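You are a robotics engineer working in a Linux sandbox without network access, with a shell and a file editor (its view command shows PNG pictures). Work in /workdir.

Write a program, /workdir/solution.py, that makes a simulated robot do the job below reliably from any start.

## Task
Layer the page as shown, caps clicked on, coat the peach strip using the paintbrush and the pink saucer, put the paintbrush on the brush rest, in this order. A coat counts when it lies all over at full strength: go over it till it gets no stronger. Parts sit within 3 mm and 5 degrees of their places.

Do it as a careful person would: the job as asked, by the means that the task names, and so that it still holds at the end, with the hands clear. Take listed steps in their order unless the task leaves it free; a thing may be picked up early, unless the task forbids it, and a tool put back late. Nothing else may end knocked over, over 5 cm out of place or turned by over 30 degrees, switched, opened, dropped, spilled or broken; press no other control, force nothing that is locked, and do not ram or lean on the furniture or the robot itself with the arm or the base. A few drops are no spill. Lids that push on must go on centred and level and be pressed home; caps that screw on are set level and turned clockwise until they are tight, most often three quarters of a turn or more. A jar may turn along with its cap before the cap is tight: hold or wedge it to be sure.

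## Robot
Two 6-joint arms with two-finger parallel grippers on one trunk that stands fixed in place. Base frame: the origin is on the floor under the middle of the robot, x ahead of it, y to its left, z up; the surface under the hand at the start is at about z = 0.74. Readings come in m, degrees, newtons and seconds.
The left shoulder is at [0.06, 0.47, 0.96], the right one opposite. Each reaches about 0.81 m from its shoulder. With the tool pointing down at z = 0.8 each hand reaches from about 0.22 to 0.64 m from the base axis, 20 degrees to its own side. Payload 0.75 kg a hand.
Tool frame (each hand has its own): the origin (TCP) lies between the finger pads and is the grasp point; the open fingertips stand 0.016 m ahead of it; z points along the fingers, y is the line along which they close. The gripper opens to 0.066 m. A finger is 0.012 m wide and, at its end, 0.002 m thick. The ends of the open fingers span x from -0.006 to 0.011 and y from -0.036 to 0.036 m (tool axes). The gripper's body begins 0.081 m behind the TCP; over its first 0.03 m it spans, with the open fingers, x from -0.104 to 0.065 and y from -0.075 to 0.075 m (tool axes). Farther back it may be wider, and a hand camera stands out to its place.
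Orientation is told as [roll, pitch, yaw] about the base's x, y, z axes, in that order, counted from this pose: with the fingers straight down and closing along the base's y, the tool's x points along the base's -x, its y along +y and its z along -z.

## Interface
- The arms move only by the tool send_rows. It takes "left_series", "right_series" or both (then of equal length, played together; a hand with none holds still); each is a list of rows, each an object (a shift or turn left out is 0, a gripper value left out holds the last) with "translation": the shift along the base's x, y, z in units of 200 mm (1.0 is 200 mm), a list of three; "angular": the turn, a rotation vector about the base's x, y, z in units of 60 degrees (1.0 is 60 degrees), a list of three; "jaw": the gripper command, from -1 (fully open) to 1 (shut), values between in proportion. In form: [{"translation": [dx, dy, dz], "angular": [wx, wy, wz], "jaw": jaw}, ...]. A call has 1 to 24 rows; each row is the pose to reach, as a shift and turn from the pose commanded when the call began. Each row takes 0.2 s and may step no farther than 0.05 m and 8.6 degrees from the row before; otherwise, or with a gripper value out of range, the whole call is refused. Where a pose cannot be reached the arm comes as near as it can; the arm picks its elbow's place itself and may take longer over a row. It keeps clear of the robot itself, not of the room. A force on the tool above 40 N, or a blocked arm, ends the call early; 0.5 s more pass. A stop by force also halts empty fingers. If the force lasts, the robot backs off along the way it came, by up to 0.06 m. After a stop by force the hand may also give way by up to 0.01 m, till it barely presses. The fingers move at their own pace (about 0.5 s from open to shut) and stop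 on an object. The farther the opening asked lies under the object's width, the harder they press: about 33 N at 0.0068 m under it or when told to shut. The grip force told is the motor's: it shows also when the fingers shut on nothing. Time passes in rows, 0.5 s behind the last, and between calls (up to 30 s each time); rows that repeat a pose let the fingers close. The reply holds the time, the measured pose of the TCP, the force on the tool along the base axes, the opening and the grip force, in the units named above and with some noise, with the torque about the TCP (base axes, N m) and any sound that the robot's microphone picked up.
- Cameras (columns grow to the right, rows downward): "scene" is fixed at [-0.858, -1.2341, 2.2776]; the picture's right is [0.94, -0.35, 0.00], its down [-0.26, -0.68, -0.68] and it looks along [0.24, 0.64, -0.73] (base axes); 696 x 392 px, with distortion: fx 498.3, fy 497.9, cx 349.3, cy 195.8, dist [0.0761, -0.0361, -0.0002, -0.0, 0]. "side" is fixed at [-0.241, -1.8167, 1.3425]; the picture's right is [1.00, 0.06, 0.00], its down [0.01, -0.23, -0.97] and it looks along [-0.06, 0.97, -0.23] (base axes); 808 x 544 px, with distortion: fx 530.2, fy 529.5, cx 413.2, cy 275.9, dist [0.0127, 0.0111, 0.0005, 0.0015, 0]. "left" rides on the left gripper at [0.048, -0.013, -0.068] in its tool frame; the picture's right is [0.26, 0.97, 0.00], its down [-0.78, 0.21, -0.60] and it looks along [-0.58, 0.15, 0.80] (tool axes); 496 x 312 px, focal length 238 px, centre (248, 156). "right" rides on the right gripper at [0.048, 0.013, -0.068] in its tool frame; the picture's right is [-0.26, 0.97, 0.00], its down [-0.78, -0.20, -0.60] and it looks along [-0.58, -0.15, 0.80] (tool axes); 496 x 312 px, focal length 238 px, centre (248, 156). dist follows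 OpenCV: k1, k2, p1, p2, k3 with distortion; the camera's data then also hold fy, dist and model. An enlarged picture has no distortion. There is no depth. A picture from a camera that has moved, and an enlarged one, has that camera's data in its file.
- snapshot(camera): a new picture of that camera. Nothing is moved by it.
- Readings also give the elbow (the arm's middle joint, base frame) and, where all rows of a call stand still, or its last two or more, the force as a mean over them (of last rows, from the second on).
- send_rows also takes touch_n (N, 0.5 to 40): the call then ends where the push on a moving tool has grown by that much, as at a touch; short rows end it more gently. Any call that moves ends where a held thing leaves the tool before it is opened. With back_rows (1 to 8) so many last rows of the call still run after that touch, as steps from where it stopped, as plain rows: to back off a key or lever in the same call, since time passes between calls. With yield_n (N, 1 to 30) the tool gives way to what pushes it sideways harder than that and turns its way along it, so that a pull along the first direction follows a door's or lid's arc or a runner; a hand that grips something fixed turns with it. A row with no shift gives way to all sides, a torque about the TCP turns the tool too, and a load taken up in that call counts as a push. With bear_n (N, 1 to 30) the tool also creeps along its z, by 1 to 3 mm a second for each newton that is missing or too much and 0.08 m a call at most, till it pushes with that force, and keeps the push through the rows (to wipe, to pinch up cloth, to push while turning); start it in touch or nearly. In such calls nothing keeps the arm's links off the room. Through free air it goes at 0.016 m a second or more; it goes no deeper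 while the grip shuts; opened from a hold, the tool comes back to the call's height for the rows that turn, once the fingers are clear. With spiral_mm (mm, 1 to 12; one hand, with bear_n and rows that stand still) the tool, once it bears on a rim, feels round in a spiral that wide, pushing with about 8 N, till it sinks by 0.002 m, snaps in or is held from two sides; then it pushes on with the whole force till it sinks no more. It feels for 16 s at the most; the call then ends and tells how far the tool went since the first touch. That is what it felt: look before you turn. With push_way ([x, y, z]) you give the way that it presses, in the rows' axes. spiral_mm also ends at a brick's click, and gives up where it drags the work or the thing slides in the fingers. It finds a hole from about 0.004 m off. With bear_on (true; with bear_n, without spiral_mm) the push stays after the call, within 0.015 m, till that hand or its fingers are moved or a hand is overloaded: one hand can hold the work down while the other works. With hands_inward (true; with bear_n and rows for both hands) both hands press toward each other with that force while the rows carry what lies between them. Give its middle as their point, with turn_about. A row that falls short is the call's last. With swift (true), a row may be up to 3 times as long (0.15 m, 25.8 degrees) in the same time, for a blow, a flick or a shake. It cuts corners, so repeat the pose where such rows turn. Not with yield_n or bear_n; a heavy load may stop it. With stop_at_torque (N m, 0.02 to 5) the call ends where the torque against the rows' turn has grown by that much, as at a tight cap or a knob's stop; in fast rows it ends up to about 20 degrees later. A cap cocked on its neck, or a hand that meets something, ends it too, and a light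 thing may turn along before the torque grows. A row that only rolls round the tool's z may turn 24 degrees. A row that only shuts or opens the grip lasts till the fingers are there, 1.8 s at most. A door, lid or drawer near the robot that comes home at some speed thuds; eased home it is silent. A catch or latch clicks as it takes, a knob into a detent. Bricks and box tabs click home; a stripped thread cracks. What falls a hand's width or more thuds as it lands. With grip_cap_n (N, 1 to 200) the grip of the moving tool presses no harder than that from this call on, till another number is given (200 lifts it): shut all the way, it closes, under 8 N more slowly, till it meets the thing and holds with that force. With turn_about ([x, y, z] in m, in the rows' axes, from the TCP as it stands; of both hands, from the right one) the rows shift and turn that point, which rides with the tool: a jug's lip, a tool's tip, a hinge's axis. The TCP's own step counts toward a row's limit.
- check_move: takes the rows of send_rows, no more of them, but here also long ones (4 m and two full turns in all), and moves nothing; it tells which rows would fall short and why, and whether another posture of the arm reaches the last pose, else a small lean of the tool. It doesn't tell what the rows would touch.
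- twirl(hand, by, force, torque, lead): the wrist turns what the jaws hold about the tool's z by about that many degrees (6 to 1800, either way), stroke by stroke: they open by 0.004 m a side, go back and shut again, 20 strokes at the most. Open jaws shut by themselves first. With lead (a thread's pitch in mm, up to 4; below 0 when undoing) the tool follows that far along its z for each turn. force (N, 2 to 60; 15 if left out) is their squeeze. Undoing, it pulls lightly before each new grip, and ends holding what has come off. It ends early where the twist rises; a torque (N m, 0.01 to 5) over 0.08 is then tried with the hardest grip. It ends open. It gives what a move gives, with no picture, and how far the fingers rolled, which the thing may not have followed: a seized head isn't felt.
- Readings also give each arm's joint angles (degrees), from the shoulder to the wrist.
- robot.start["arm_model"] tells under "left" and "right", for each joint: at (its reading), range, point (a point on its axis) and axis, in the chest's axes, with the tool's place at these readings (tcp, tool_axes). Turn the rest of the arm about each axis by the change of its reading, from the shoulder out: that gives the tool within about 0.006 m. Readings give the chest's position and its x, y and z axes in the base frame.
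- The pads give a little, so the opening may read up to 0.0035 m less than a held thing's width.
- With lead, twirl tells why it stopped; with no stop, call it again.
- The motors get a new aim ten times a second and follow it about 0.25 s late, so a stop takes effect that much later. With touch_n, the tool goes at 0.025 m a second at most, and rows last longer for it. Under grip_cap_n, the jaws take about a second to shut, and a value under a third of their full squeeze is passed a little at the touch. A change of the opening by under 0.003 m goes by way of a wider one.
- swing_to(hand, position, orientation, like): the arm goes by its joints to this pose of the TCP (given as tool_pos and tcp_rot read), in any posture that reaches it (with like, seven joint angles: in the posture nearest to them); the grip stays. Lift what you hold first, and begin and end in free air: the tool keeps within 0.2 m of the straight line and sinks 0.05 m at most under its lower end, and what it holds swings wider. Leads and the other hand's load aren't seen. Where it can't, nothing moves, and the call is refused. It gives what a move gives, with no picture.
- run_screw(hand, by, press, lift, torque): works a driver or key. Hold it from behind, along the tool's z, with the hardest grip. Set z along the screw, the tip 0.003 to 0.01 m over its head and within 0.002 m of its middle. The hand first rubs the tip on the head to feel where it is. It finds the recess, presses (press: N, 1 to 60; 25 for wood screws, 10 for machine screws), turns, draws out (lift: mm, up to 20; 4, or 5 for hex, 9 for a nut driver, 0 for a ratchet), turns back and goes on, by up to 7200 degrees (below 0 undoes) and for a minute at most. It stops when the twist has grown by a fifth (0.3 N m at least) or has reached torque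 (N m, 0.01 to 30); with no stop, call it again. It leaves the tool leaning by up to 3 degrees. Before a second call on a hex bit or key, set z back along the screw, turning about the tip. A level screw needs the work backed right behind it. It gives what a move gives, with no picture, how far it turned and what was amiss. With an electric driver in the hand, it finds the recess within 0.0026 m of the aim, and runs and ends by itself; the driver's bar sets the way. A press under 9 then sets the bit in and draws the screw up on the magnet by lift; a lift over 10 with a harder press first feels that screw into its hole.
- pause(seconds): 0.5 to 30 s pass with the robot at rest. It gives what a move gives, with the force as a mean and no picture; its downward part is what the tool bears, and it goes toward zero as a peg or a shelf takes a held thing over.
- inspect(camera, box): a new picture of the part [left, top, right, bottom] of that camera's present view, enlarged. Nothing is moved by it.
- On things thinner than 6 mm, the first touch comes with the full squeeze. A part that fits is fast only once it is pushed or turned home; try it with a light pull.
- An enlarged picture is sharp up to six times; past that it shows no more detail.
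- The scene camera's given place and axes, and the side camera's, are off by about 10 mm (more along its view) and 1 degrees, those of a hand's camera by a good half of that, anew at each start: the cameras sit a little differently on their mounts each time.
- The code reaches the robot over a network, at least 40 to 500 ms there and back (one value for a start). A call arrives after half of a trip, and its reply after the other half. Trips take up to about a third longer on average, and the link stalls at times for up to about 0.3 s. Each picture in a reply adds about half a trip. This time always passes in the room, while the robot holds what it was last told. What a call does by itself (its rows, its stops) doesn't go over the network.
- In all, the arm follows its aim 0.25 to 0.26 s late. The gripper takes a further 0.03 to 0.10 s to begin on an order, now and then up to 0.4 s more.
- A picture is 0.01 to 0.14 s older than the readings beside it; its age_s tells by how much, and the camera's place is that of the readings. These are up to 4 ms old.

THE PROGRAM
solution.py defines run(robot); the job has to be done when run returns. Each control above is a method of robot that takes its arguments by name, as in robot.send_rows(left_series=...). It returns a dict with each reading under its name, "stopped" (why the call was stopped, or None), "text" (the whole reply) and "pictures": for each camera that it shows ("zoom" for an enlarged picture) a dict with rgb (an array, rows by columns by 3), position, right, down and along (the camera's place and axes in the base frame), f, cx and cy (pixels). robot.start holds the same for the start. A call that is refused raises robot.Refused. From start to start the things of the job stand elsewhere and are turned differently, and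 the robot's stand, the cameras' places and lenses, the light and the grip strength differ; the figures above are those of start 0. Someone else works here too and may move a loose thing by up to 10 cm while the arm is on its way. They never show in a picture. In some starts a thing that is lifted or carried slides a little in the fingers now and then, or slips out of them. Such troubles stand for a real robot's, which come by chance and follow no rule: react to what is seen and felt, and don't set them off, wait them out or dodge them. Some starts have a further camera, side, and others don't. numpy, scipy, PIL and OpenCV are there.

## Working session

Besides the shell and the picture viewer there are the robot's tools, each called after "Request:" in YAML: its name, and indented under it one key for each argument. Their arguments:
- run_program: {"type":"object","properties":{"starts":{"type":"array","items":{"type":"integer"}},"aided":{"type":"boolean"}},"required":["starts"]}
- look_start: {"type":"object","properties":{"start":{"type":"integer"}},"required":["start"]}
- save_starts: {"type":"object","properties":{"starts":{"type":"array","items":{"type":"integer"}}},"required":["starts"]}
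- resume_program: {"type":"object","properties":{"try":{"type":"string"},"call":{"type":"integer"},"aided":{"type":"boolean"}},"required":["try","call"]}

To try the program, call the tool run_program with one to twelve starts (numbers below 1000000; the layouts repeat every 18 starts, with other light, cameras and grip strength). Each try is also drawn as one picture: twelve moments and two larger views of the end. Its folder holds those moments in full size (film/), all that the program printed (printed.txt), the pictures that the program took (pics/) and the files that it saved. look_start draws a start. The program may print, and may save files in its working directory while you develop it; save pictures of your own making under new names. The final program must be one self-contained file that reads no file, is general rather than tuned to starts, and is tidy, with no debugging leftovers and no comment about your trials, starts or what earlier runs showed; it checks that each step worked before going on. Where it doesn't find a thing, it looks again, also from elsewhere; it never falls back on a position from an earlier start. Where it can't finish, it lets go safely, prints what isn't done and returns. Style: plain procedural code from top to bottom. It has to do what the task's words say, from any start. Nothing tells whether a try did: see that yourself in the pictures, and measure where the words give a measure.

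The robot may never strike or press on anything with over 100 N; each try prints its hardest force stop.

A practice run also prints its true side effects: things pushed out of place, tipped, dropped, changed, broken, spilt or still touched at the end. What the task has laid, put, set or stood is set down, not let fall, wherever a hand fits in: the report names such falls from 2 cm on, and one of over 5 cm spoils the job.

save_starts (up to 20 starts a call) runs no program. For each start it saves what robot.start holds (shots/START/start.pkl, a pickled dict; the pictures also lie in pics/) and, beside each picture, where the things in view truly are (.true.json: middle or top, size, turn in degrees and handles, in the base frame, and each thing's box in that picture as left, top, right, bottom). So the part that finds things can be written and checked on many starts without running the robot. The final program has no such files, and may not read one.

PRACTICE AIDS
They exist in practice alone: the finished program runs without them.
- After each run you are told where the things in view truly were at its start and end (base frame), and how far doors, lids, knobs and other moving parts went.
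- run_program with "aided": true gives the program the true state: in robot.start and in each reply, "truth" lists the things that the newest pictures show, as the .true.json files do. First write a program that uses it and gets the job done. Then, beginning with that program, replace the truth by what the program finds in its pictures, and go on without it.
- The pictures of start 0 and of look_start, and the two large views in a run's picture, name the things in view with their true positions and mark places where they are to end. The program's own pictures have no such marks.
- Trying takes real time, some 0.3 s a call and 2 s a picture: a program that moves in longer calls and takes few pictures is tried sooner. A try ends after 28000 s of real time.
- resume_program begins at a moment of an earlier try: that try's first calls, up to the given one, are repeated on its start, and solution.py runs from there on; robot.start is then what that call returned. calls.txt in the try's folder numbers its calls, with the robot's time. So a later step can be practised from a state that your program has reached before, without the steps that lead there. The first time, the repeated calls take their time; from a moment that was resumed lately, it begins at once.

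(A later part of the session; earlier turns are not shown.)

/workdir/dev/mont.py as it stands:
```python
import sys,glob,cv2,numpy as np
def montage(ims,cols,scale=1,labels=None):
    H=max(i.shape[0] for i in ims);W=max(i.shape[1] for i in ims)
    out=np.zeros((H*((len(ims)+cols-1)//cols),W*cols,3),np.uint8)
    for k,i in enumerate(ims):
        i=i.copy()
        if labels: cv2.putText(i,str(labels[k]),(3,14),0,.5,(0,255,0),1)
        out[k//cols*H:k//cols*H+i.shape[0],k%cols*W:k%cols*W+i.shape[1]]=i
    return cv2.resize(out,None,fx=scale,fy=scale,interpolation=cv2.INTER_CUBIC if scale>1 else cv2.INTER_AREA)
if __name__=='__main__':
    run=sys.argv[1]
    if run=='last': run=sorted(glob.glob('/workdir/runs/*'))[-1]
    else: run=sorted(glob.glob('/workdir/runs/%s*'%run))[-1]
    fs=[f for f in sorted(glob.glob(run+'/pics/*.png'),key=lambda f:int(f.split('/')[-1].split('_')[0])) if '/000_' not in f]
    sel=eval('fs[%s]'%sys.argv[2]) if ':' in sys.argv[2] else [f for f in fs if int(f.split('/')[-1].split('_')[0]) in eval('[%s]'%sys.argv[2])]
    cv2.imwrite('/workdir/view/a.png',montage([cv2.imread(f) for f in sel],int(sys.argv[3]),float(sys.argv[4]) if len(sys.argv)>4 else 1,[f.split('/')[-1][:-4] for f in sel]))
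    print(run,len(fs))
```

```bash
cd /workdir; cat src/80_*.py src/85_*.py src/90_*.py; cat dev/xf.py; cat dev/hooks.py | head -80
```

```text
# ---------------------------------------------------------------- the caps

CAP_PITCHES = (0, 10, 20, 27, 34, 40, 45, -15, -30)
CAP_OPENINGS, CAP_RELEASE = (0.03, 0.023), 0.021


def cap_grasp(middle, yaw, pitch, above):
    """The tool's pose on an upright cap, with the fingertips that far above its bottom."""
    return grasp(middle + (above / 2 + 0.5 * MM) * UP, yaw, pitch * DEG, middle[2] - 6 * MM + above)


def turn_to_cap(arm, middle, pitch, above, widths, heights):
    """The best heading and opening of the hand at an upright cap."""
    plans = []
    for width, yaw in product(widths, range(-150, 151, 15)):
        tool = cap_grasp(middle, bearing(middle - arm.shoulder) + yaw * DEG, pitch, above)
        score = ease(arm, tool, hand_points(width), heights) - abs(yaw) / 400 + 50 * (width - widths[0])
        plans.append(Record(score=score, arm=arm, tool=tool, width=width, pitch=pitch, above=above))
    return best(plans)


def ways_to_seat(post):
    """How the arms could hold a cap on this post, the best way first."""
    heights, middle = relief(post), post.pose[:3, 3] + 6 * MM * UP
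    ways = [turn_to_cap(arm, middle, pitch, above, [CAP_RELEASE], heights)
            for arm, pitch, above in product((world.right, world.left), CAP_PITCHES[:-2], (3.5 * MM, 5 * MM))]
    for way in filter(None, ways):
        way.score -= (way.pitch / 40) ** 2 + 150 * way.above
    return sorted(filter(None, ways), key=lambda way: -way.score)


def plan_seating(cap, ways):
    """The best way to take this cap straight to its post, or None."""
    heights, plans = relief(cap), []
    for way in ways if tilt(cap.pose) < 20 * DEG else ():
        plan = turn_to_cap(way.arm, cap.pose[:3, 3], way.pitch, way.above, CAP_OPENINGS, heights)
        if plan:
            plan.score, plan.thing, plan.way = plan.score + way.score, cap, way
            plans.append(plan)
    return best(plans)


def free_spots(heights, arms, count=8):
    """Places on the bare board with room for a cap and the fingers, as near to these arms as can be."""
    ring = turned(((0, 0), (12, 0)), 8)
    spots = [np.array([x, y, BOARD_TOP]) for x, y in product(np.arange(-0.13, 0.131, 0.02), np.arange(-0.4, 0.401, 0.02))]
    spots = [spot for spot in spots if (abs(height_at(heights[::len(ROOMS) - 1], spot + ring) - BOARD_TOP) < MM).all()]
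    return sorted(spots, key=lambda spot: max(abs(norm(spot[:2] - arm.shoulder[:2]) - 0.45) for arm in arms))[:count]


def takes_for_standing(arm, cap, heights):
    """Ways to grip a cap, each with the hand's pitch at which it is then set down nearer to upright."""
    middle, axis = cap.pose[:3, 3], cap.pose[:3, 2]
    if axis[2] > 0.5:
        plans = [turn_to_cap(arm, middle, pitch, 3 * MM, CAP_OPENINGS, heights) for pitch in CAP_PITCHES]
        return [(plan, plan.pitch) for plan in plans if plan]
    lying, takes = axis[2] > -0.5, []
    yaws = bearing(axis) + np.arange(4) * np.pi / 2 if lying else np.arange(0, 360, 20) * DEG
    for yaw, pitch, width, along in product(yaws, (-42, -34, -25, -15, 0, 20, 30, 40, 48), CAP_OPENINGS, (0, 2 * MM * lying)):
        tool = grasp(middle + along * axis, yaw, pitch * DEG, middle[2] - 5 * MM)
        score = ease(arm, tool, hand_points(width), heights) + 50 * (width - CAP_OPENINGS[0]) - 50 * along
        plan = Record(score=score, tool=tool, width=width, pitch=pitch)
        way = round(-axis @ rz(yaw)[:, 0]) if lying else np.sign(pitch)
        takes += [(plan, pitch - way * by) for by in (0, 65, 75, 85) if -42 <= pitch - way * by <= 48 and score > -np.inf]
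    return takes


def plan_standing(cap, seater):
    """The best way to turn a cap toward upright, or to bring it where that arm can get at it; None if there is none."""
    heights, plans = relief(cap), []
    for arm in (world.right, world.left):
        takes = takes_for_standing(arm, cap, heights)
        takes = sorted(takes, key=lambda take: take[0].score + abs(take[0].pitch - take[1]) / 25, reverse=True)[:12]
        for spot, (plan, pitch), yaw in product(free_spots(heights, (arm, seater)), takes, range(-120, 121, 30)):
            tool = hand_pose(spot, bearing(spot - arm.shoulder) + yaw * DEG, pitch * DEG)
            held = tool @ inverse(plan.tool) @ cap.pose
            lowest = min(carry(held, CAP)[:, 2].min(), carry(tool, FINGER_TIP)[:, 2].min())
            tool = shifted(tool, np.r_[spot[:2] - held[:2, 3], BOARD_TOP + 1.5 * MM - lowest])
            score = plan.score + ease(arm, tool, hand_points(CAP_OPENINGS[-1]), heights) - abs(yaw) / 400 - (pitch / 60) ** 2
            score += abs(plan.pitch - pitch) / 25 - 8 * max(norm(spot[:2] - seater.shoulder[:2]), 0.5)
            plans.append(Record(score=score, arm=arm, thing=cap, tool=plan.tool, width=plan.width, goal=tool))
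    return best(plans)


def seat_cap(plan, post):
    """Take a cap and press it on the post till it clicks."""
    arm, cap = plan.arm, plan.thing
    take(plan)
    seat = pose(post.pose[:3, 3] + 6 * MM * UP, plan.way.tool[:3, :3] @ arm.grip[:3, :3].T)
    for offset in np.array([(0, 0, 0), (0, 0, 0), (1.5, 0, 0), (-1.5, 0, 0)]) * MM:
        travel(arm, within_reach(arm, shifted(seat @ arm.grip, 0.022 * UP)))
        view = see_held(arm)
        fit = locate([view], post, post.pose, np.r_[MM, MM, 0.5 * MM, np.full(3, 0.1 * DEG)], 13)
        goal = shifted(seat @ arm.grip, offset + (fit.pose - post.pose)[:3, 3] * (fit.share > 0.5))
        if slack(arm, goal) < -DEG or height_over(relief(cap, post)[0], carry(goal, hand_points(opening(arm)))).min() < 0:
            break
        if settle(arm, shifted(goal, 0.011 * UP), points=carry(inverse(arm.grip), [-6 * MM * UP])) > 2.5 * MM:
            continue
        world.sounds = []
        move(arm, shifted(goal, 0.004 * UP), step=0.003)
        press(arm, goal, 12)
        if world.sounds[-1:] != ["snap"] and where(arm)[2, 3] < goal[2, 3] + 0.004:
            press(arm, goal, 22)
        if world.sounds[-1:] == ["snap"]:
            let_go(arm, CAP_RELEASE)
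            cap.pose, post.cap = seat, cap
            return
        move(arm, shifted(where(arm), 0.015 * UP), step=0.005)
    world.failures.append(plan.way.tool)
    raise Setback("a cap doesn't click on its post")


def bears_cap(view, post):
    inside = fill(np.zeros(view.fingers.shape, np.uint8), view, carry(shifted(post.pose, 6 * MM * UP), CAP)) & ~view.fingers > 0
    return np.sum(brassiness(view.rgb)[inside] > 0.35) > 0.35 * inside.sum()


def press_home(post, way):
    """Press on a cap that has been left on its post, with the tips of the shut fingers."""
    arm, corners = way.arm, carry(way.tool, FINGER_TIP[::2])
    goal = shifted(way.tool, post.pose[:3, 3] + 0.012 * UP - corners[corners[:, 2] < corners[:, 2].min() + MM].mean(0))
    arm.jaw = 0
    travel(arm, shifted(goal, 0.012 * UP))
    settle(arm, shifted(goal, 0.012 * UP), points=FINGER_TIP)
    move(arm, shifted(goal, 0.004 * UP), step=0.003)
    press(arm, goal, 22)
    let_go(arm, 0)


def stock_caps():
    """Look closely at all that may be a cap, and search the table if that leaves none."""
    for cap in loose_caps():
        if cap.lost:
            world.caps.remove(cap)
            note_caps(look_around(cap.pose[:3, 3]))
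    for arm in (None, world.right, world.left, world.right):
        if arm:
            note_caps(tour(arm))
        for cap in loose_caps():
            if not cap.checked:
                check_cap(cap)
        if loose_caps():
            return
    raise Trouble("no more caps are to be found")


def cap_post(post):
    """Put a cap on this post. Where no upright cap is in easy reach, one is first stood up or brought nearer."""
    ways = ways_to_seat(post)
    if not ways:
        raise Trouble("a post is out of reach")
    for cap in loose_caps():
        if cap.lost and norm(cap.pose[:2, 3] - post.pose[:2, 3]) < 0.02 and bears_cap(look_at(ways[0].arm, post.pose[:3, 3], 0.14), post):
            press_home(post, ways[0])
            cap.pose, cap.lost, post.cap = shifted(post.pose, 6 * MM * UP), False, cap
            return
    for margin in (0.5, 0.5, 0.5, 0.9, 0.9, 3, 3):
        stock_caps()
        caps = sorted(loose_caps(), key=lambda cap: tilt(cap.pose) + norm(cap.pose[:2, 3] - ways[0].arm.shoulder[:2]))
        plan = best(plan_seating(cap, [way for way in ways if way.score > ways[0].score - margin][:10]) for cap in caps)
        if plan:
            return seat_cap(plan, post)
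        plan = next(filter(None, (plan_standing(cap, ways[0].arm) for cap in caps)), None)
        if plan:
            take(plan)
            set_down(plan.arm, plan.goal, CAP_OPENINGS[-1])
            plan.thing.checked = False
    raise Trouble("the caps that are left can't be gripped")


# ---------------------------------------------------------------- the brush

BRUSH_OPENING, BRUSH_RELEASE = 0.03, 0.022
SHALLOW, DEEP = (6 * MM, 4.5 * MM), (8.5 * MM, 7.5 * MM)


def brush_pose(place, yaw, slope=0.0):
    return pose(place, rz(yaw) @ ry(slope))


def level_brush(frame):
    return brush_pose(frame[:3, 3], bearing(frame[:, 0]), -np.arcsin(frame[2, 0]))


def rolled(grip, degrees):
    """The grip, rolled about the handle."""
    return pose(rotation=rx(degrees * DEG)) @ grip


def centred(grip, roll):
    """The grip with the handle midway between the pads and along them, rolled by that many degrees."""
    handle = inverse(grip)
    return rolled(inverse(pose(handle[:3, 3] * [1, 0, 1], ry(np.arctan2(-handle[2, 0], handle[0, 0])))), roll)


def roll_of(grip):
    return np.arctan2(grip[2, 1], abs(grip[1, 1])) * np.sign(grip[1, 1]) / DEG


def brush_grips(xs, pitches, depths, ways=(1,)):
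    """Poses of the tool in the brush's frame; pitches are counted toward the bristles, from across the handle."""
    return [Record(tool=grasp(np.array([x, 0, 0]), (way < 0) * np.pi, way * pitch * DEG, -below), x=x, pitch=pitch, score=100 * below)
            for x, pitch, below, way in product(xs, pitches, depths, ways)]


def rate_grips(frame, grips, heights):
    """Plans to take a brush that lies at that pose, one for each of these grips that can be had."""
    plans, points = [], hand_points(BRUSH_OPENING)
    for grip in grips:
        tool = level_brush(frame) @ grip.tool
        score = grip.score + ease(world.right, tool, points, heights)
        plans.append(Record(score=score, arm=world.right, thing=world.brush, tool=tool, width=BRUSH_OPENING, grip=grip))
    return sorted((plan for plan in plans if plan.score > -np.inf), key=lambda plan: -plan.score)


def plan_laying(frame, grip, heights):
    """The best pose of the tool to lay the brush there, so nearly flat that it settles flat; None if there is none."""
    plans, points = [], hand_points(BRUSH_RELEASE)
    for askew, drop in product((0, 0.3, 0.6), (1, 2.5, 4, 7)):
        tool = shifted(frame @ rolled(grip, -askew * roll_of(grip)), drop * MM * UP)
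        plans.append(Record(score=ease(world.right, tool, points, heights) - askew - drop / 5, tool=tool))
    return best(plans)


def lay_brush(frame):
    arm = world.right
    plan = plan_laying(frame, arm.grip, relief(world.brush))
    if not plan:
        raise Setback("the paintbrush has shifted in the fingers")
    set_down(arm, plan.tool, BRUSH_RELEASE)
    see_brush()


def see_brush():
    """Find the brush anew from above."""
    brush = world.brush
    view = look_at(world.right, brush.pose[:3, 3], 0.22)
    fit = locate([view], brush, level_brush(brush.pose), np.r_[4 * MM, 3 * MM, MM, 5 * DEG, 2 * DEG, 3 * DEG], 9)
    brush.pose, brush.lost = fit.pose, not fit.seen
    lay_flat(brush)
    seek(brush)


def carrying_grips(heights):
    """Grips with which the brush can be taken from level ground and laid across the empty supports of a strip."""
    grips = brush_grips((0.015, 0, -0.015, -0.076), (15, 30, 45), SHALLOW)
    for grip in grips:
        layings = [plan_laying(ON_SUPPORTS, rolled(grip.tool, roll), heights) for roll in (-30, 30)]
        grip.score += min(laying.score if laying else -3 for laying in layings) - 12 * abs(grip.x - 0.005)
    return [grip for grip in grips if plan_laying(ON_SUPPORTS, grip.tool, heights)]


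def clear_places(heights):
    """Poses in which the brush would lie flat, with a score for how far it is from all else."""
    bare = [cv2.distanceTransform(np.uint8(abs(heights[0] - ground) < MM), cv2.DIST_L2, 3) * CELL for ground in (BOARD_TOP, 0)]
    places = []
    for x, y, yaw in product(np.arange(-0.08, 0.101, 0.02), np.arange(-0.54, -0.19, 0.015), range(-45, 106, 15)):
        for ground, clearances in zip((BOARD_TOP, 0), bare):
            frame = brush_pose([x, y, ground + 6.5 * MM], yaw * DEG)
            ends = carry(frame, np.linspace([-0.096, 0, 0], BRUSH_TIP, 12))
            clearance = height_at(clearances, ends).min()
            if clearance > 0.014 and abs(ends[:, 0]).max() < 0.17 and ends[:, 1].min() > -0.56:
                places.append((min(clearance, 0.04) * 60, frame))
    return sorted(places, key=lambda pair: -pair[0])


def move_brush_aside():
    """Lay the brush flat on a clear spot."""
    brush, arm = world.brush, world.right
    seek(brush)
    grips = brush_grips((0.015, 0, 0.03, -0.02, 0.045, -0.04), (0, 15, -15, 30, -30), (7.5 * MM, *SHALLOW), (1, -1))
    for grip in grips:
        grip.score -= 15 * abs(grip.x - 0.015) + abs(grip.pitch) / 40 + 0.4 * grip.score
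    heights, points, plans = relief(brush), hand_points(BRUSH_OPENING), []
    takes = rate_grips(brush.pose, grips, heights)[:10]
    later_grips = sorted(carrying_grips(relief(brush, *world.strips, *world.caps)), key=lambda grip: -grip.score)[:6]
    for clear, frame in clear_places(heights)[:80]:
        for later, plan in product(rate_grips(frame, later_grips, heights)[:1], takes):
            goal = frame @ plan.grip.tool
            goal = shifted(goal, max(1.5 * MM, frame[2, 3] - 5.5 * MM - carry(goal, FINGER_TIP)[:, 2].min()) * UP)
            plans.append(Record(score=plan.score + clear + later.score + ease(arm, goal, points, heights), take=plan, goal=goal))
    plan = best(plans)
    if not plan:
        raise Trouble("the paintbrush can't be gripped")
    take(plan.take)
    set_down(arm, plan.goal, BRUSH_OPENING)
    see_brush()


# ---------------------------------------------------------------- the job

def set_up(robot):
    world.robot, world.reply, world.sounds, world.failures = robot, robot.start, [], []
    world.left, world.right = make_arm("left", -1), make_arm("right", 1)
    lay_out_board()
    for arm in (world.left, world.right):
        swing(arm, told_joints(arm))


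def survey():
    views = calibrate_arm(world.right)
    find(world.brush, views)
    find(world.saucer, views)
    note_caps(views + calibrate_arm(world.left))


def clear_brush():
    seek(world.brush)
    if not lies_on(world.brush, ON_REST):
        move_brush_aside()


def check_page():
    """See that every post has its cap, and cap it anew if not."""
    park(world.right)
    watch_page()
    sight(look(world.left))
    views = {side: look(world.left, [side * POST_X, 0, 0.04], 0.15) for side in (1, -1)}
    for post in filter(lambda post: post.cap, world.posts):
        if not bears_cap(views[np.sign(post.pose[0, 3])], post):
            post.cap.lost, post.cap = True, None
    for post in filter(lambda post: not post.cap, world.posts):
        cap_post(post)


def withdraw():
    for arm in (world.right, world.left):
        put_back(arm)
        park(arm)


def run(robot):
    set_up(robot)
    steps = [("finding the things", survey), ("getting the paintbrush out of the way", clear_brush)]
    steps += [("laying the %s layer" % kind, lay_layer, level) for level, (kind, _) in enumerate(LAYERS)]
    steps += [("capping post %d" % number, cap_post, post) for number, post in enumerate(world.posts, 1)]
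    steps += [("checking the page", check_page), ("coating the peach strip", coat_strip), ("laying the paintbrush on its rest", rest_brush)]
    try:
        while steps:
            keep_trying(*steps[0][1:])
            steps.pop(0)
    except (Trouble, robot.Refused) as trouble:
        print("Stopped: %s. Not done: %s." % (trouble, "; ".join(step[0] for step in steps)))
    try:
        keep_trying(withdraw)
    except (Trouble, robot.Refused) as trouble:
        print("The arms are not drawn back: %s." % trouble)
def tr(tag,J=None,cam='right',use=False):
    J=DBG.J if J is None else J
    r=world.robot.snapshot(camera=cam); T={t['name']:t for t in r.get('truth',[])}; arm=world.right
    if 'paintbrush' not in T or 'paintbrush bristles' not in T:
        if cam!='left': return tr(tag,J,'scene' if cam=='right' else 'left',use)
        return say('T',tag,'unseen')
    b,h=T['paintbrush'],T['paintbrush bristles']; c=np.array(b['centre'])-J; p=np.array(h['pivot'])-J; W=where(arm)
    x=(p-c)/norm(p-c); y=np.array(h['axis'],float); y-=x*(x@y); y/=norm(y); y*=np.sign(y@W[:3,1])
    B=pose(p-x*.096,np.array([x,y,np.cross(x,y)]).T); I=inverse(W)@B
    say('T',tag,'pivot',(p*1e3).round().astype(int),'bend',h['now'],'slope %.0f'%(-np.arcsin(x[2])/DEG),'pitch %.1f'%(np.arcsin(I[2,0])/DEG),'roll %.0f'%(np.arcsin(I[1,2])/DEG),'err',((p-carry(W@inverse(arm.grip),[.096,0,0]))*1e3).round(1) if arm.held else '')
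    if use: arm.grip=inverse(B)@W
    return pose(-BRUSH_TIP)@arm.grip
DBG.J=(.4385,.05,.74)
DBG.deep=1; DBG.most=12
import builtins
LOG=open('log.txt','w'); DBG.short=[]
def print(*a,**k):
    builtins.print(*a,file=LOG,flush=True,**k); s=' '.join(map(str,a))
    if any(w in s for w in ('SETBACK','TROUBLE','Stopped','may not','not drawn')): builtins.print(s[:110])
_locate2=locate
def locate(views,thing,frame,*a,**k):
    f=_locate(views,thing,frame,*a,**k); who=sys._getframe(1).f_code.co_name
    if who not in('fit_cap','fit_grip') and sys._getframe(2).f_code.co_name!='find': say('  loc',who[:12],thing.kind,six(difference(frame,f.pose)),f.count,'%.2f'%f.share,f.seen)
    return f
_fit_grip=fit_grip
def fit_grip(arm,*a):
    g=arm.grip; _fit_grip(arm,*a)
    if arm.held.kind!='brush': say('  grip',arm.held.kind,six(difference(inverse(g),inverse(arm.grip))))
_run2=run
def run(robot):
    J=[t['centre'] for t in robot.start.get('truth',[]) if 'journal' in t['name']]
    if J: DBG.J=(J[0][0],J[0][1],.74); DBG.tr=tr
    _run2(robot)

# ================= debug hooks
import pickle, copy, time, os
import sys,types
_m=types.ModuleType('rec'); _m.Record=Record; Record.__module__='rec'; sys.modules['rec']=_m
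np.set_printoptions(precision=4,suppress=True,linewidth=200)
DBG=Record(n=0,calls=0,views=[],truth=None)
class Spy:
    def __init__(s,r): s.r=r; s.start=r.start; s.Refused=r.Refused
    def __getattr__(s,k):
        f=getattr(s.r,k)
        def g(**a):
            r=f(**a); DBG.calls+=1
            if 'truth' in r: DBG.truth=r['truth']
            if r.get('stopped'): print('  [%d] STOPPED'%DBG.calls,r['stopped'])
            for l in r.get('text','').split('\n'):
                if any(w in l.lower() for w in('sound','heard','click','thud','out of reach')): print('  [%d]'%DBG.calls,l[:200])
            return r
        return g
_view_of=view_of
def view_of(arm,picture):
    v=_view_of(arm,picture); v.n=DBG.calls
    w=copy.deepcopy({k:x for k,x in vars(world).items() if k not in('robot','reply','views')}) if getattr(DBG,'deep',0) else None
    pickle.dump(dict(picture=picture,arm=arm,width=v.width,world=w,truth=DBG.truth),open('v%04d.pkl'%DBG.calls,'wb'))
    return v
_sight=sight
def sight(view,*a,**k):
    e=view.eye.copy(); ok=_sight(view,*a,**k); arm=view.arm
    d=difference(e,arm.sightings[-1][1]) if ok else np.zeros(6); d2=difference(view.eye,arm.sightings[-1][1]) if ok else d
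    if getattr(DBG,'loud',0) or (ok and len(arm.sightings)>9 and norm(d[:3])>.0015) or not ok: print('  [%d] sight'%view.n,arm.name,ok,six(d),'left',six(d2))
    return ok
def showcal(arm): print(arm.name,'off',(arm.offsets/DEG).round(2),'sh',arm.shoulder.round(4),'mount',((arm.mount-arm.told_mount)[:3,3]*1e3).round(1),(turn_vector(arm.mount[:3,:3]@arm.told_mount[:3,:3].T)/DEG).round(2))
def ckpt(name=''):
    print('CKPT',name,DBG.calls); pickle.dump({k:x for k,x in vars(world).items() if k!='robot'},open('ckpt%d.pkl'%DBG.calls,'wb'))
def restore(robot,run,n):
    import glob
    world.sounds=[]; world.failures=[]; vars(world).update(pickle.load(open((glob.glob('/workdir/runs/%s/ckpt%d.pkl'%(run,n)) or glob.glob('/workdir/runs/%s*/ckpt%d.pkl'%(run,n)))[0],'rb'))); world.robot=Spy(robot); DBG.calls=n
def truth(name,cam='scene'):
    r=world.robot.snapshot(camera=cam)
    for t in r.get('truth',[]):
        if name in t['name']: print('   T',t['name'],t.get('centre'),t.get('yaw'),t.get('tilt'),t.get('foot_top_z'),t.get('now',''))
def state(arm,tag=''):
    r=world.reply; T=where(arm); print('  [%d]'%DBG.calls,tag,(T[:3,3]*1e3).round(1),'F',r[arm.name+'_ft_force'],r.get(arm.name+'_mean force'),'w',opening(arm),r[arm.name+'_finger_force'])
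def six(d): return np.r_[d[:3]*1e3,d[3:]/DEG].round(1)
def P(T): return (T[:3,3]*1e3).round().astype(int)
def say(*a): print('[%d]'%DBG.calls,*a)
_locate=locate
def locate(views,thing,frame,*a,**k):
    f=_locate(views,thing,frame,*a,**k); who=sys._getframe(1).f_code.co_name
    if who not in('fit_cap',) and not(who=='fit_grip' and (not f.seen or thing.kind!='brush' and a[1]!=20)) and sys._getframe(2).f_code.co_name!='find' or 0: say('  loc',who[:12],thing.kind,six(difference(frame,f.pose)),f.count,'%.2f'%f.share,f.seen)
    return f
_settle=settle
def settle(arm,*a,**k):
    n=DBG.calls; r=_settle(arm,*a,**k); say('  settle %.1f mm'%(r*1e3),DBG.calls-n); return r
_take=take
def take(plan):
    T=plan.tool; z=T[:3,2]; yaw=bearing(T[:,1])-np.pi/2
    say('TAKE',plan.arm.name,plan.thing.kind,P(plan.thing.pose),'tilt %d'%(tilt(plan.thing.pose)/DEG),'yaw %d pitch %d'%(wrap(yaw)/DEG,np.arcsin(z@rz(yaw)[:,0])/DEG),'w',plan.width,'score %.2f'%plan.score)
    _take(plan); say('  held',opening(plan.arm),six(difference(inverse(plan.thing.pose)@plan.tool,plan.arm.grip)))
_press=press
def press(arm,goal,force):
    z=where(arm)[2,3]-goal[2,3]; _press(arm,goal,force); say('  press',force,'from %.1f'%(z*1e3),'to',((where(arm)-goal)[:3,3]*1e3).round(1),world.reply.get(arm.name+'_mean force'),world.sounds)
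_let_go=let_go
def let_go(arm,w): state(arm,'let go'); _let_go(arm,w)
_check_cap=check_cap
def check_cap(cap):
    old=list(world.caps); _check_cap(cap); new=[c for c in world.caps if c not in old]
    say('check',P(cap.pose),'->',[(P(c.pose),round(tilt(c.pose)/DEG),round(bearing(c.pose[:,2])/DEG)) for c in new])
_find=find
def find(thing,views):
    r=_find(thing,views); say('FIND',thing.kind,r,P(thing.pose),round(bearing(thing.pose[:,0])/DEG),round(tilt(thing.pose)/DEG)); return r
def _si(s,m): Exception.__init__(s,m); say('SETBACK' if isinstance(s,Setback) else 'TROUBLE',m)
Setback.__init__=_si; Trouble.__init__=_si
_keep=keep_trying
def keep_trying(step,*a):
    say('STEP',step.__name__,[x if isinstance(x,int) else P(x.pose) for x in a],'t=%d'%world.reply['clock']); r=_keep(step,*a); world.done=getattr(world,'done',0)+1; ckpt(); return r
DBG.deep=1
_shades=shades
def shades():
    s=_shades(); say('  shades',' '.join('%d/%d'%tuple(r*100) for r in s)); return s
```

```bash
cd /workdir/runs; ls -d 066*; awk '/STEP lay_layer \[1\]/,0' 066_start42/log.txt | head -90
```

```text
066_start36
066_start42
066_start43
066_start44
066_start45
066_start47
066_start48
066_start51
066_start52
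066_start53
[95] STEP lay_layer [1] t=186
[95] TAKE left black [  0 305  21] tilt 0 yaw 0 pitch 10 w 0.049999999999999996 score 6.07
[97]   loc see_before_g black [ 0.4 -0.2 -0.4 -0.4 -0.4 -0.1] 120 0.88 True
[99]   settle 0.6 mm 1
[102]   settle 0.4 mm 2
[103]   held 0.0356 [-1.9 -0.   1.5  0.4 -0.4 -0. ]
[105]   grip black [0.8 1.1 0.  0.2 0.5 0.7]
[110]   settle 0.8 mm 5
[114]   grip black [-9.5 -0.   0.2 -0.  -0.5 -0. ]
[120]   settle 0.5 mm 6
[124]   grip black [-7.4 -0.2  0.  -0.1  0.4 -0.2]
[128]   settle 0.5 mm 4
  [129] let go [-52.9  39.3  44.3] F [0.0, 0.0, -0.3] None w 0.0356 8.3
  [132] sight left True [ 1.1 -0.4 -1.1  0.  -0.1 -0.2] left [ 0.9 -0.5 -1.1 -0.  -0.1 -0.2]
[132]   loc move_strip black [-1.4 -0.1  3.7  0.7 -3.4  0.3] 103 0.78 True
[132] SETBACK the black strip doesn't lie in its place
  [134] sight left True [-1.1 -1.3 -0.3 -0.1  0.2  0.1] left [-1.  -1.1 -0.2 -0.1  0.2  0.1]
  [140] sight left True [-1.4 -0.1 -0.5  0.   0.2 -0. ] left [-1.3 -0.1 -0.4 -0.   0.2  0. ]
[140] FIND black True [18 40 32] 0 6
[140] TAKE left black [18 40 32] tilt 5 yaw 0 pitch 13 w 0.049999999999999996 score 6.02
  [142] sight left True [ 0.8  1.3  0.7  0.2 -0.2 -0.2] left [ 0.7  1.2  0.7  0.2 -0.2 -0.2]
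[142]   loc see_before_g black [ 2.  -0.  -1.5 -0.8 -0.3  0. ] 105 0.87 True
[144]   settle 0.7 mm 1
[147]   settle 0.8 mm 2
[148]   held 0.0353 [ 0.4  0.2  0.6  0.8 -0.3 -0.2]
  [150] sight left True [-2.1  0.5  0.8  0.1  0.3  0.3] left [-1.7  0.6  0.8  0.1  0.2  0.2]
[150]   grip black [ 9.   0.4  2.6 -0.6  0.5  0.5]
[156]   settle 0.6 mm 6
  [160] sight left True [-1.6  0.   0.3 -0.1  0.3  0.3] left [-1.5 -0.   0.2 -0.1  0.2  0.3]
[160]   grip black [-5.5  0.1 -0.9 -0.3  0.5  0.1]
[166]   settle 1.0 mm 6
  [170] sight left True [-1.5  0.5  1.3  0.   0.2  0.3] left [-1.5  0.7  1.2  0.1  0.2  0.3]
[170]   grip black [-1.6 -0.5  0.3 -0.1  0.7  0.1]
[172]   settle 0.3 mm 2
  [176] sight left True [-1.6  0.6  1.1  0.   0.2  0.2] left [-1.4  0.6  1.1  0.   0.2  0.2]
[176]   grip black [-2.5  0.4 -0.2  0.4  0.5 -0.2]
[182]   settle 1.4 mm 6
  [183] let go [-28.   40.   43.5] F [1.0, 0.0, 0.3] None w 0.0353 8.4
  [186] sight left True [-1.3  0.7  1.2  0.1  0.1  0.3] left [-1.2  0.8  1.2  0.1  0.1  0.3]
[186]   loc move_strip black [ 1.8  0.2 -1.1 -0.3  0.1  0.1] 105 0.88 True
[186] TAKE left black [  0 375  21] tilt 0 yaw 0 pitch 39 w 0.049999999999999996 score 4.32
[188]   loc see_before_g black [ 1.3  0.  -0.3 -0.1 -0.3  0. ] 89 0.82 True
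[190]   settle 0.6 mm 1
[193]   settle 0.5 mm 2
[194]   held 0.0353 [-2.3  0.1  1.   0.1 -0.3 -0.1]
  [196] sight left True [-0.6 -1.1  1.1 -0.2  0.  -0.1] left [-0.4 -1.1  1.  -0.2  0.1 -0. ]
[196]   grip black [ 0.   0.5 -1.9  0.1  1.7  0.4]
[202]   settle 0.4 mm 6
  [203] let go [-77.  -40.3  46.7] F [-0.9, 4.7, 0.1] None w 0.0353 8.1
[206]   loc move_strip black [ 0.9 -0.5  2.5 -0.6 -2.2 -0.3] 74 0.75 True
[206] SETBACK the black strip doesn't lie in its place
  [210] sight right True [ 1.9 -2.8 -0.6 -0.2 -0.2 -0.1] left [ 1.7 -2.4 -0.2 -0.2 -0.3 -0.1]
  [212] sight right True [ 2.1 -1.1 -0.7  0.  -0.3 -0.2] left [ 2.  -1.  -0.5 -0.  -0.2 -0.2]
[215] FIND black True [  1 -40  26] 0 7
[215] TAKE right black [ 0 40 25] tilt 0 yaw 0 pitch 20 w 0.049999999999999996 score 3.17
[217]   loc see_before_g black [ 0.3  0.3 -0.5 -0.1 -0.4  0. ] 112 0.93 True
[218]   settle 1.1 mm 0
[222]   settle 1.4 mm 3
[223]   held 0.0353 [ 0.   0.3 -0.2  0.1 -0.4 -0. ]
  [224] STOPPED stopped in row 6 (right hand): the held thing left the tool; the commanded pose is now the measured one
[225] SETBACK something has slipped from the fingers
  [232] sight right True [ 4.3 -0.7 -0.9  0.1 -0.4 -0. ] left [ 3.8 -0.7 -0.7 -0.  -0.4 -0.1]
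[232] FIND black True [ 0 28 33] 7 22
[232] TROUBLE no arm can bring the black strip to its place
Stopped: no arm can bring the black strip to its place. Not done: laying the black layer; laying the peach layer; capping post 1; capping post 2; capping post 3; capping post 4; capping post 5; capping post 6; checking the page; coating the peach strip; laying the paintbrush on its rest.
[232] STEP withdraw [] t=429
CKPT  233
```

```bash
cd /workdir/runs; for s in 48 53; do echo == $s; grep -n -B14 -A8 "SETBACK the black" 066_start$s/log.txt | cut -c1-170; done; cat ../dev/v2.py ../dev/v.py
```

```text
== 48
54-  [112] let go [-68.6  39.   43.1] F [-0.6, 1.3, 0.1] None w 0.0355 8.0
55-  [115] sight left True [ 1.6  0.9 -0.3 -0.  -0.4 -0.2] left [ 1.5  0.6 -0.1 -0.  -0.4 -0.2]
56-[115]   loc move_strip black [ 0.4 -0.5 -1.1 -0.7 -0.3 -0. ] 149 0.91 True
57-[115] TAKE left black [  0 375  21] tilt 0 yaw 0 pitch 39 w 0.049999999999999996 score 4.40
58-[117]   loc see_before_g black [ 1.9 -0.1 -0.3 -0.3 -0.3 -0.2] 77 0.84 True
59-[118]   settle 1.8 mm 0
60-[120]   settle 0.8 mm 1
61-[121]   held 0.0355 [-1.1  0.2  1.8  0.4 -0.3 -0.1]
62-  [123] sight left True [ 1.4  0.1  0.6  0.1 -0.2 -0.1] left [ 0.9  0.1  0.2  0.1 -0.2 -0.1]
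63-[123]   grip black [-2.2  0.5 -0.6  0.4  0.4  0.1]
64-[129]   settle 2.9 mm 6
65-  [130] let go [-75.5 -40.9  44.1] F [-0.7, 1.7, 0.6] None w 0.0355 9.7
66-  [133] sight left True [-0.3  0.2  2.2  0.1 -0.   0.1] left [-0.1  0.3  2.3  0.1 -0.   0.1]
67-[133]   loc move_strip black [ 5.2 -1.1  1.4 -0.8 -1.5 -0.4] 72 0.79 True
68:[133] SETBACK the black strip doesn't lie in its place
69-  [137] sight right True [ 1.7 -2.9 -0.4 -0.3 -0.3 -0.1] left [ 1.9 -2.5 -0.2 -0.3 -0.3 -0.1]
70-  [139] sight right True [ 1.7 -1.3 -0.2 -0.1 -0.3 -0.2] left [ 1.6 -1.2 -0.2 -0.1 -0.2 -0.2]
71-[142] FIND black True [  1 -40  24] 0 4
72-CKPT  142
73-[142] STEP lay_layer [2] t=236
74-[142] TAKE left peach [  0 138  21] tilt 0 yaw 0 pitch 10 w 0.066 score 6.39
75-[145]   loc see_before_g peach [-0.5 -0.3 -0.4  0.1 -0.2 -0.2] 154 0.99 True
76-[146]   settle 0.7 mm 0
== 53
50-[112]   settle 0.3 mm 3
51-  [113] let go [-70.8  38.3  43.9] F [-0.9, 1.5, 0.9] None w 0.0354 8.7
52-  [116] sight left True [ 1.8  0.2 -0.2 -0.  -0.3 -0.4] left [ 1.5  0.3 -0.  -0.  -0.3 -0.3]
53-[116]   loc move_strip black [ 1.3 -0.6 -1.2 -0.1 -0.6 -0.1] 117 0.90 True
54-[116] TAKE left black [  0 375  21] tilt 0 yaw 0 pitch 39 w 0.049999999999999996 score 3.92
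55-  [118] sight left True [ 1.8 -0.1  0.1 -0.3 -0.  -0.1] left [ 1.7 -0.6 -0.4 -0.2 -0.2 -0.2]
56-[118]   loc see_before_g black [ 0.6 -0.4  0.1 -0.2 -0.4 -0.1] 78 0.74 True
57-[120]   settle 0.7 mm 1
58-[123]   settle 0.8 mm 2
59-[124]   held 0.0354 [-1.8 -0.1  0.5  0.2 -0.4  0. ]
60-[126]   grip black [ 0.6 -0.5 -0.5 -0.1  0.7 -0.6]
61-[132]   settle 2.2 mm 6
62-  [133] let go [-77.8 -40.8  46. ] F [-1.2, 5.4, 0.7] None w 0.0354 9.0
63-[136]   loc move_strip black [ 1.7 -0.8  1.5 -0.3 -1.7 -0.6] 87 0.88 True
64:[136] SETBACK the black strip doesn't lie in its place
65-  [145] sight right True [-0.6  1.1 -1.   0.3  0.1 -0. ] left [-0.7  1.1 -0.6  0.3  0.1  0. ]
66-[145] FIND black True [  0 -40  23] 0 0
67-CKPT  145
68-[145] STEP lay_layer [2] t=228
69-[145] TAKE left peach [  0 138  21] tilt 0 yaw 0 pitch 10 w 0.066 score 6.07
70-[148]   loc see_before_g peach [-0.5 -0.4  0.6  0.2 -0.3 -0.2] 146 0.99 True
71-[149]   settle 0.4 mm 0
72-[150]   settle 0.4 mm 0
from v import *
ims=[]
for a in sys.argv[1:]:
    r,n=a.split(':'); v=wv(r,int(n)); im=draw(v,[t for t in [world.board,world.page]+world.strips],sc=1); ims.append(im)
show(ims,3)
from lib import *
def wv(run,n):
    d=pickle.load(open(rundir(run)+'/v%04d.pkl'%n,'rb')); vars(world).update(d['world'])
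    a=getattr(world,d['arm'].name); world.reply={a.name+'_gripper_width':d['width']}; v=view_of(a,d['picture']); v.n=n; v.truth=d['truth']; return v
if __name__=='__main__':
    ims=[]
    for a in sys.argv[2:]:
        v=wv(sys.argv[1],int(a)); ims.append(draw(v,[t for t in [world.brush,world.saucer]+world.caps if not t.lost or 1],fingers=True))
    show(ims,3)
```

```bash
cd /workdir/dev; ls ../runs/066_start42/*.pkl | sed 's/.*\///' | tr '\n' ' '; python3 v2.py 066_start42:105 066_start42:114 066_start42:124 066_start42:132 066_start42:150 066_start42:186 066_start42:206 066_start42:217 066_start42:232; sed -n 1,60p lib.py
```

```text
ckpt233.pkl ckpt50.pkl ckpt63.pkl ckpt95.pkl v0006.pkl v0008.pkl v0010.pkl v0012.pkl v0014.pkl v0016.pkl v0018.pkl v0020.pkl v0022.pkl v0024.pkl v0026.pkl v0028.pkl v0032.pkl v0034.pkl v0036.pkl v0038.pkl v0040.pkl v0042.pkl v0044.pkl v0046.pkl v0048.pkl v0050.pkl v0053.pkl v0063.pkl v0065.pkl v0070.pkl v0078.pkl v0081.pkl v0087.pkl v0095.pkl v0097.pkl v0105.pkl v0114.pkl v0124.pkl v0132.pkl v0134.pkl v0137.pkl v0140.pkl v0142.pkl v0150.pkl v0160.pkl v0170.pkl v0176.pkl v0186.pkl v0188.pkl v0196.pkl v0206.pkl v0210.pkl v0212.pkl v0215.pkl v0217.pkl v0227.pkl v0229.pkl v0232.pkl import glob,json,pickle,sys,time,__main__
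exec(''.join(open(f).read() for f in sorted(glob.glob('/workdir/src/*.py'))))
import sys,types
_m=types.ModuleType('rec'); _m.Record=Record; Record.__module__='rec'; sys.modules['rec']=_m
from mont import montage
def heading(f): return bearing(f[:,0])
np.set_printoptions(precision=4,suppress=True,linewidth=200)
def draw(view,things,covers=None,sc=1,fingers=False,reach=3):
    im=cv2.resize(view.rgb[...,::-1].clip(0,255).astype(np.uint8),None,fx=sc,fy=sc,interpolation=cv2.INTER_CUBIC)
    for t in things:
        for u in outline(view,carry(t.pose,t.points),5/sc)[1]: cv2.circle(im,tuple(np.int32((u+.5)*sc)),0 if sc>1 else 1,(0,255,0),-1)
        if covers is not None:
            for u in trace(view,t,t.pose,reach,covers)[1]: cv2.circle(im,tuple(np.int32((u+.5)*sc)),1,(0,0,255),-1)
    if fingers: e=cv2.Canny(cv2.resize(view.fingers.astype(np.uint8)*255,None,fx=sc,fy=sc),50,100)>0; im[e]=(255,0,255)
    cv2.putText(im,str(getattr(view,'n','')),(3,14),0,.5,(0,255,255),1)
    return im
def rundir(run): return (glob.glob('/workdir/runs/%s'%run) or sorted(glob.glob('/workdir/runs/%s*'%run)))[-1]
def loadview(run,n,arm=None):
    d=pickle.load(open(rundir(run)+'/v%04d.pkl'%n,'rb'))
    if d.get('world'): vars(world).update(d['world'])
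    a=arm or d['arm']; vars(a).setdefault('held',None); world.reply={a.name+'_gripper_width':d['width']}; v=view_of(a,d['picture']); v.n=n; v.truth=d['truth']; return v
def nums(run): return [int(f[-8:-4]) for f in sorted(glob.glob(rundir(run)+'/v*.pkl'))]
def show(ims,cols=3,sc=1,name='a'): cv2.imwrite('/workdir/view/%s.png'%name,montage(ims,cols,sc))
def showcal(arm): print(arm.name,'off',(arm.offsets/DEG).round(2),'sh',arm.shoulder.round(4),'mount',((arm.mount-arm.told_mount)[:3,3]*1e3).round(1),(turn_vector(arm.mount[:3,:3]@arm.told_mount[:3,:3].T)/DEG).round(2))
def six(d): return np.r_[d[:3]*1e3,d[3:]/DEG].round(2)
```

View /workdir/view/a.png

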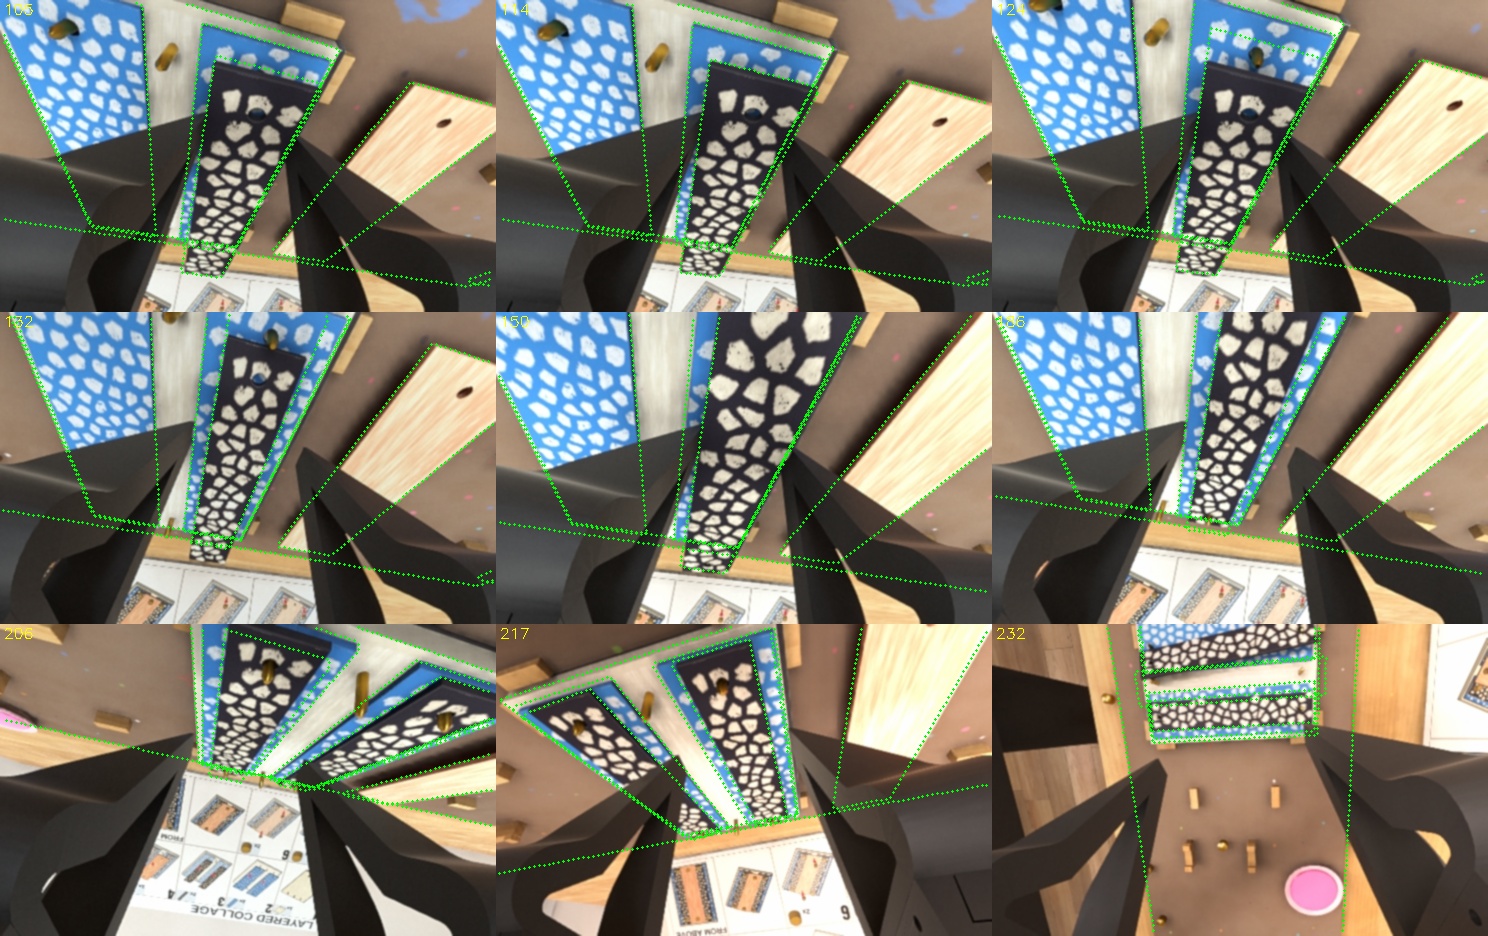

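```bash
cd /workdir/runs; grep -H "SETBACK\|TROUBLE" 066*/log.txt | cut -c5-110; echo; awk '/STEP cap_post/,0' 066_start43/log.txt | grep -v "sight\|settle\|loc " | cut -c1-190 | tail -60
```

```text
start36/log.txt:[234] SETBACK a cap doesn't click on its post
start42/log.txt:[132] SETBACK the black strip doesn't lie in its place
start42/log.txt:[206] SETBACK the black strip doesn't lie in its place
start42/log.txt:[225] SETBACK something has slipped from the fingers
start42/log.txt:[232] TROUBLE no arm can bring the black strip to its place
start43/log.txt:[242] TROUBLE the caps that are left can't be gripped
start47/log.txt:[72] SETBACK something has slipped from the fingers
start47/log.txt:[240] SETBACK the cap sits badly in the fingers
start47/log.txt:[392] SETBACK a cap doesn't click on its post
start48/log.txt:[133] SETBACK the black strip doesn't lie in its place
start51/log.txt:[219] SETBACK the cap has moved
start51/log.txt:[328] SETBACK something has slipped from the fingers
start52/log.txt:[240] SETBACK the cap has moved
start53/log.txt:[136] SETBACK the black strip doesn't lie in its place
start53/log.txt:[254] SETBACK a cap doesn't click on its post
start53/log.txt:[744] SETBACK something has slipped from the fingers
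start53/log.txt:[1058] SETBACK something has slipped from the fingers
start53/log.txt:[1304] SETBACK something has slipped from the fingers

[151] STEP cap_post [array([86, 40, 29])] t=275
[156] check [ 159 -163    6] -> [(array([ 156, -164,    7]), 89, -1)]
[159] check [-182 -231    6] -> [(array([-182, -230,    6]), 0, -15)]
[162] check [  -4 -280   15] -> [(array([  -5, -280,   16]), 1, 20)]
[165] check [  61 -371   15] -> [(array([  61, -371,   16]), 2, 12)]
[168] check [-158 -367    6] -> [(array([-157, -367,    7]), 1, -20)]
[171] check [-170  -86    6] -> [(array([-170,  -86,    6]), 1, -11)]
[173] check [ -68 -247   15] -> []
[173] TAKE left cap [-170  -86    6] tilt 0 yaw -144 pitch 19 w 0.03 score 2.37
[184]   held 0.0125 [-0.2 -0.1  1.  -0.   0.   0. ]
[187]   grip cap [-2.5 -0.2 -0.3  1.4 -0.6 -0. ]
  [193] heard: snap
[193]   press 12 from 7.4 to [-1.  -0.6 -1.5] [1.27, -1.66, 15.56] ['snap']
  [193] let go [85.2 41.8 48.5] F [1.9, -3.0, 16.3] [1.27, -1.66, 15.56] w 0.0125 32.8
CKPT  195
[195] STEP cap_post [array([ 86, -40,  29])] t=360
[195] TAKE right cap [  -5 -280   16] tilt 1 yaw -18 pitch 20 w 0.03 score 2.97
[203]   held 0.0125 [-0.2 -0.2  1.3  0.  -0.  -0. ]
[206]   grip cap [ 2.4 -1.6 -1.5 -0.4 -0.8  0. ]
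  [210] heard: snap
[210]   press 12 from 6.0 to [ 0.4  0.3 -2.2] [-0.16, -0.12, 14.93] ['snap']
  [210] let go [ 84.9 -41.6  49. ] F [-0.8, -0.5, 16.3] [-0.16, -0.12, 14.93] w 0.0125 33.3
CKPT  212
[212] STEP cap_post [array([-86,  40,  29])] t=392
[212] TAKE right cap [  61 -371   16] tilt 1 yaw 12 pitch 10 w 0.03 score 3.32
[218]   held 0.0125 [-0.7 -0.5 -0.3  0.  -0.   0. ]
[221]   grip cap [-0.2 -1.1 -0.5  0.2 -3.5  0.1]
  [226] heard: snap
[226]   press 12 from 6.3 to [ 0.2 -0.5 -0. ] [0.08, -0.64, 16.68] ['snap']
  [226] let go [-87.2  43.5  50.4] F [-0.2, -0.3, 18.7] [0.08, -0.64, 16.68] w 0.0125 33.1
CKPT  228
[228] STEP cap_post [array([-86, -40,  29])] t=419
[228] TAKE right cap [-182 -230    6] tilt 0 yaw 139 pitch 10 w 0.03 score 3.15
[234]   held 0.0125 [-0.9 -0.2  1.8 -0.  -0.   0. ]
[237]   grip cap [-0.1  1.  -0.5  1.   0.6  0. ]
  [240] heard: snap
[240]   press 12 from 4.7 to [ 0.3 -0.  -0.8] [-0.68, -0.46, 15.48] ['snap']
  [240] let go [-85.8 -38.8  47.9] F [-0.6, -1.5, 16.9] [-0.68, -0.46, 15.48] w 0.0125 33.1
CKPT  242
[242] STEP cap_post [array([86,  0, 33])] t=444
[242] TROUBLE the caps that are left can't be gripped
Stopped: the caps that are left can't be gripped. Not done: capping post 5; capping post 6; checking the page; coating the peach strip; laying the paintbrush on its rest.
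[242] STEP withdraw [] t=444
CKPT  243
```

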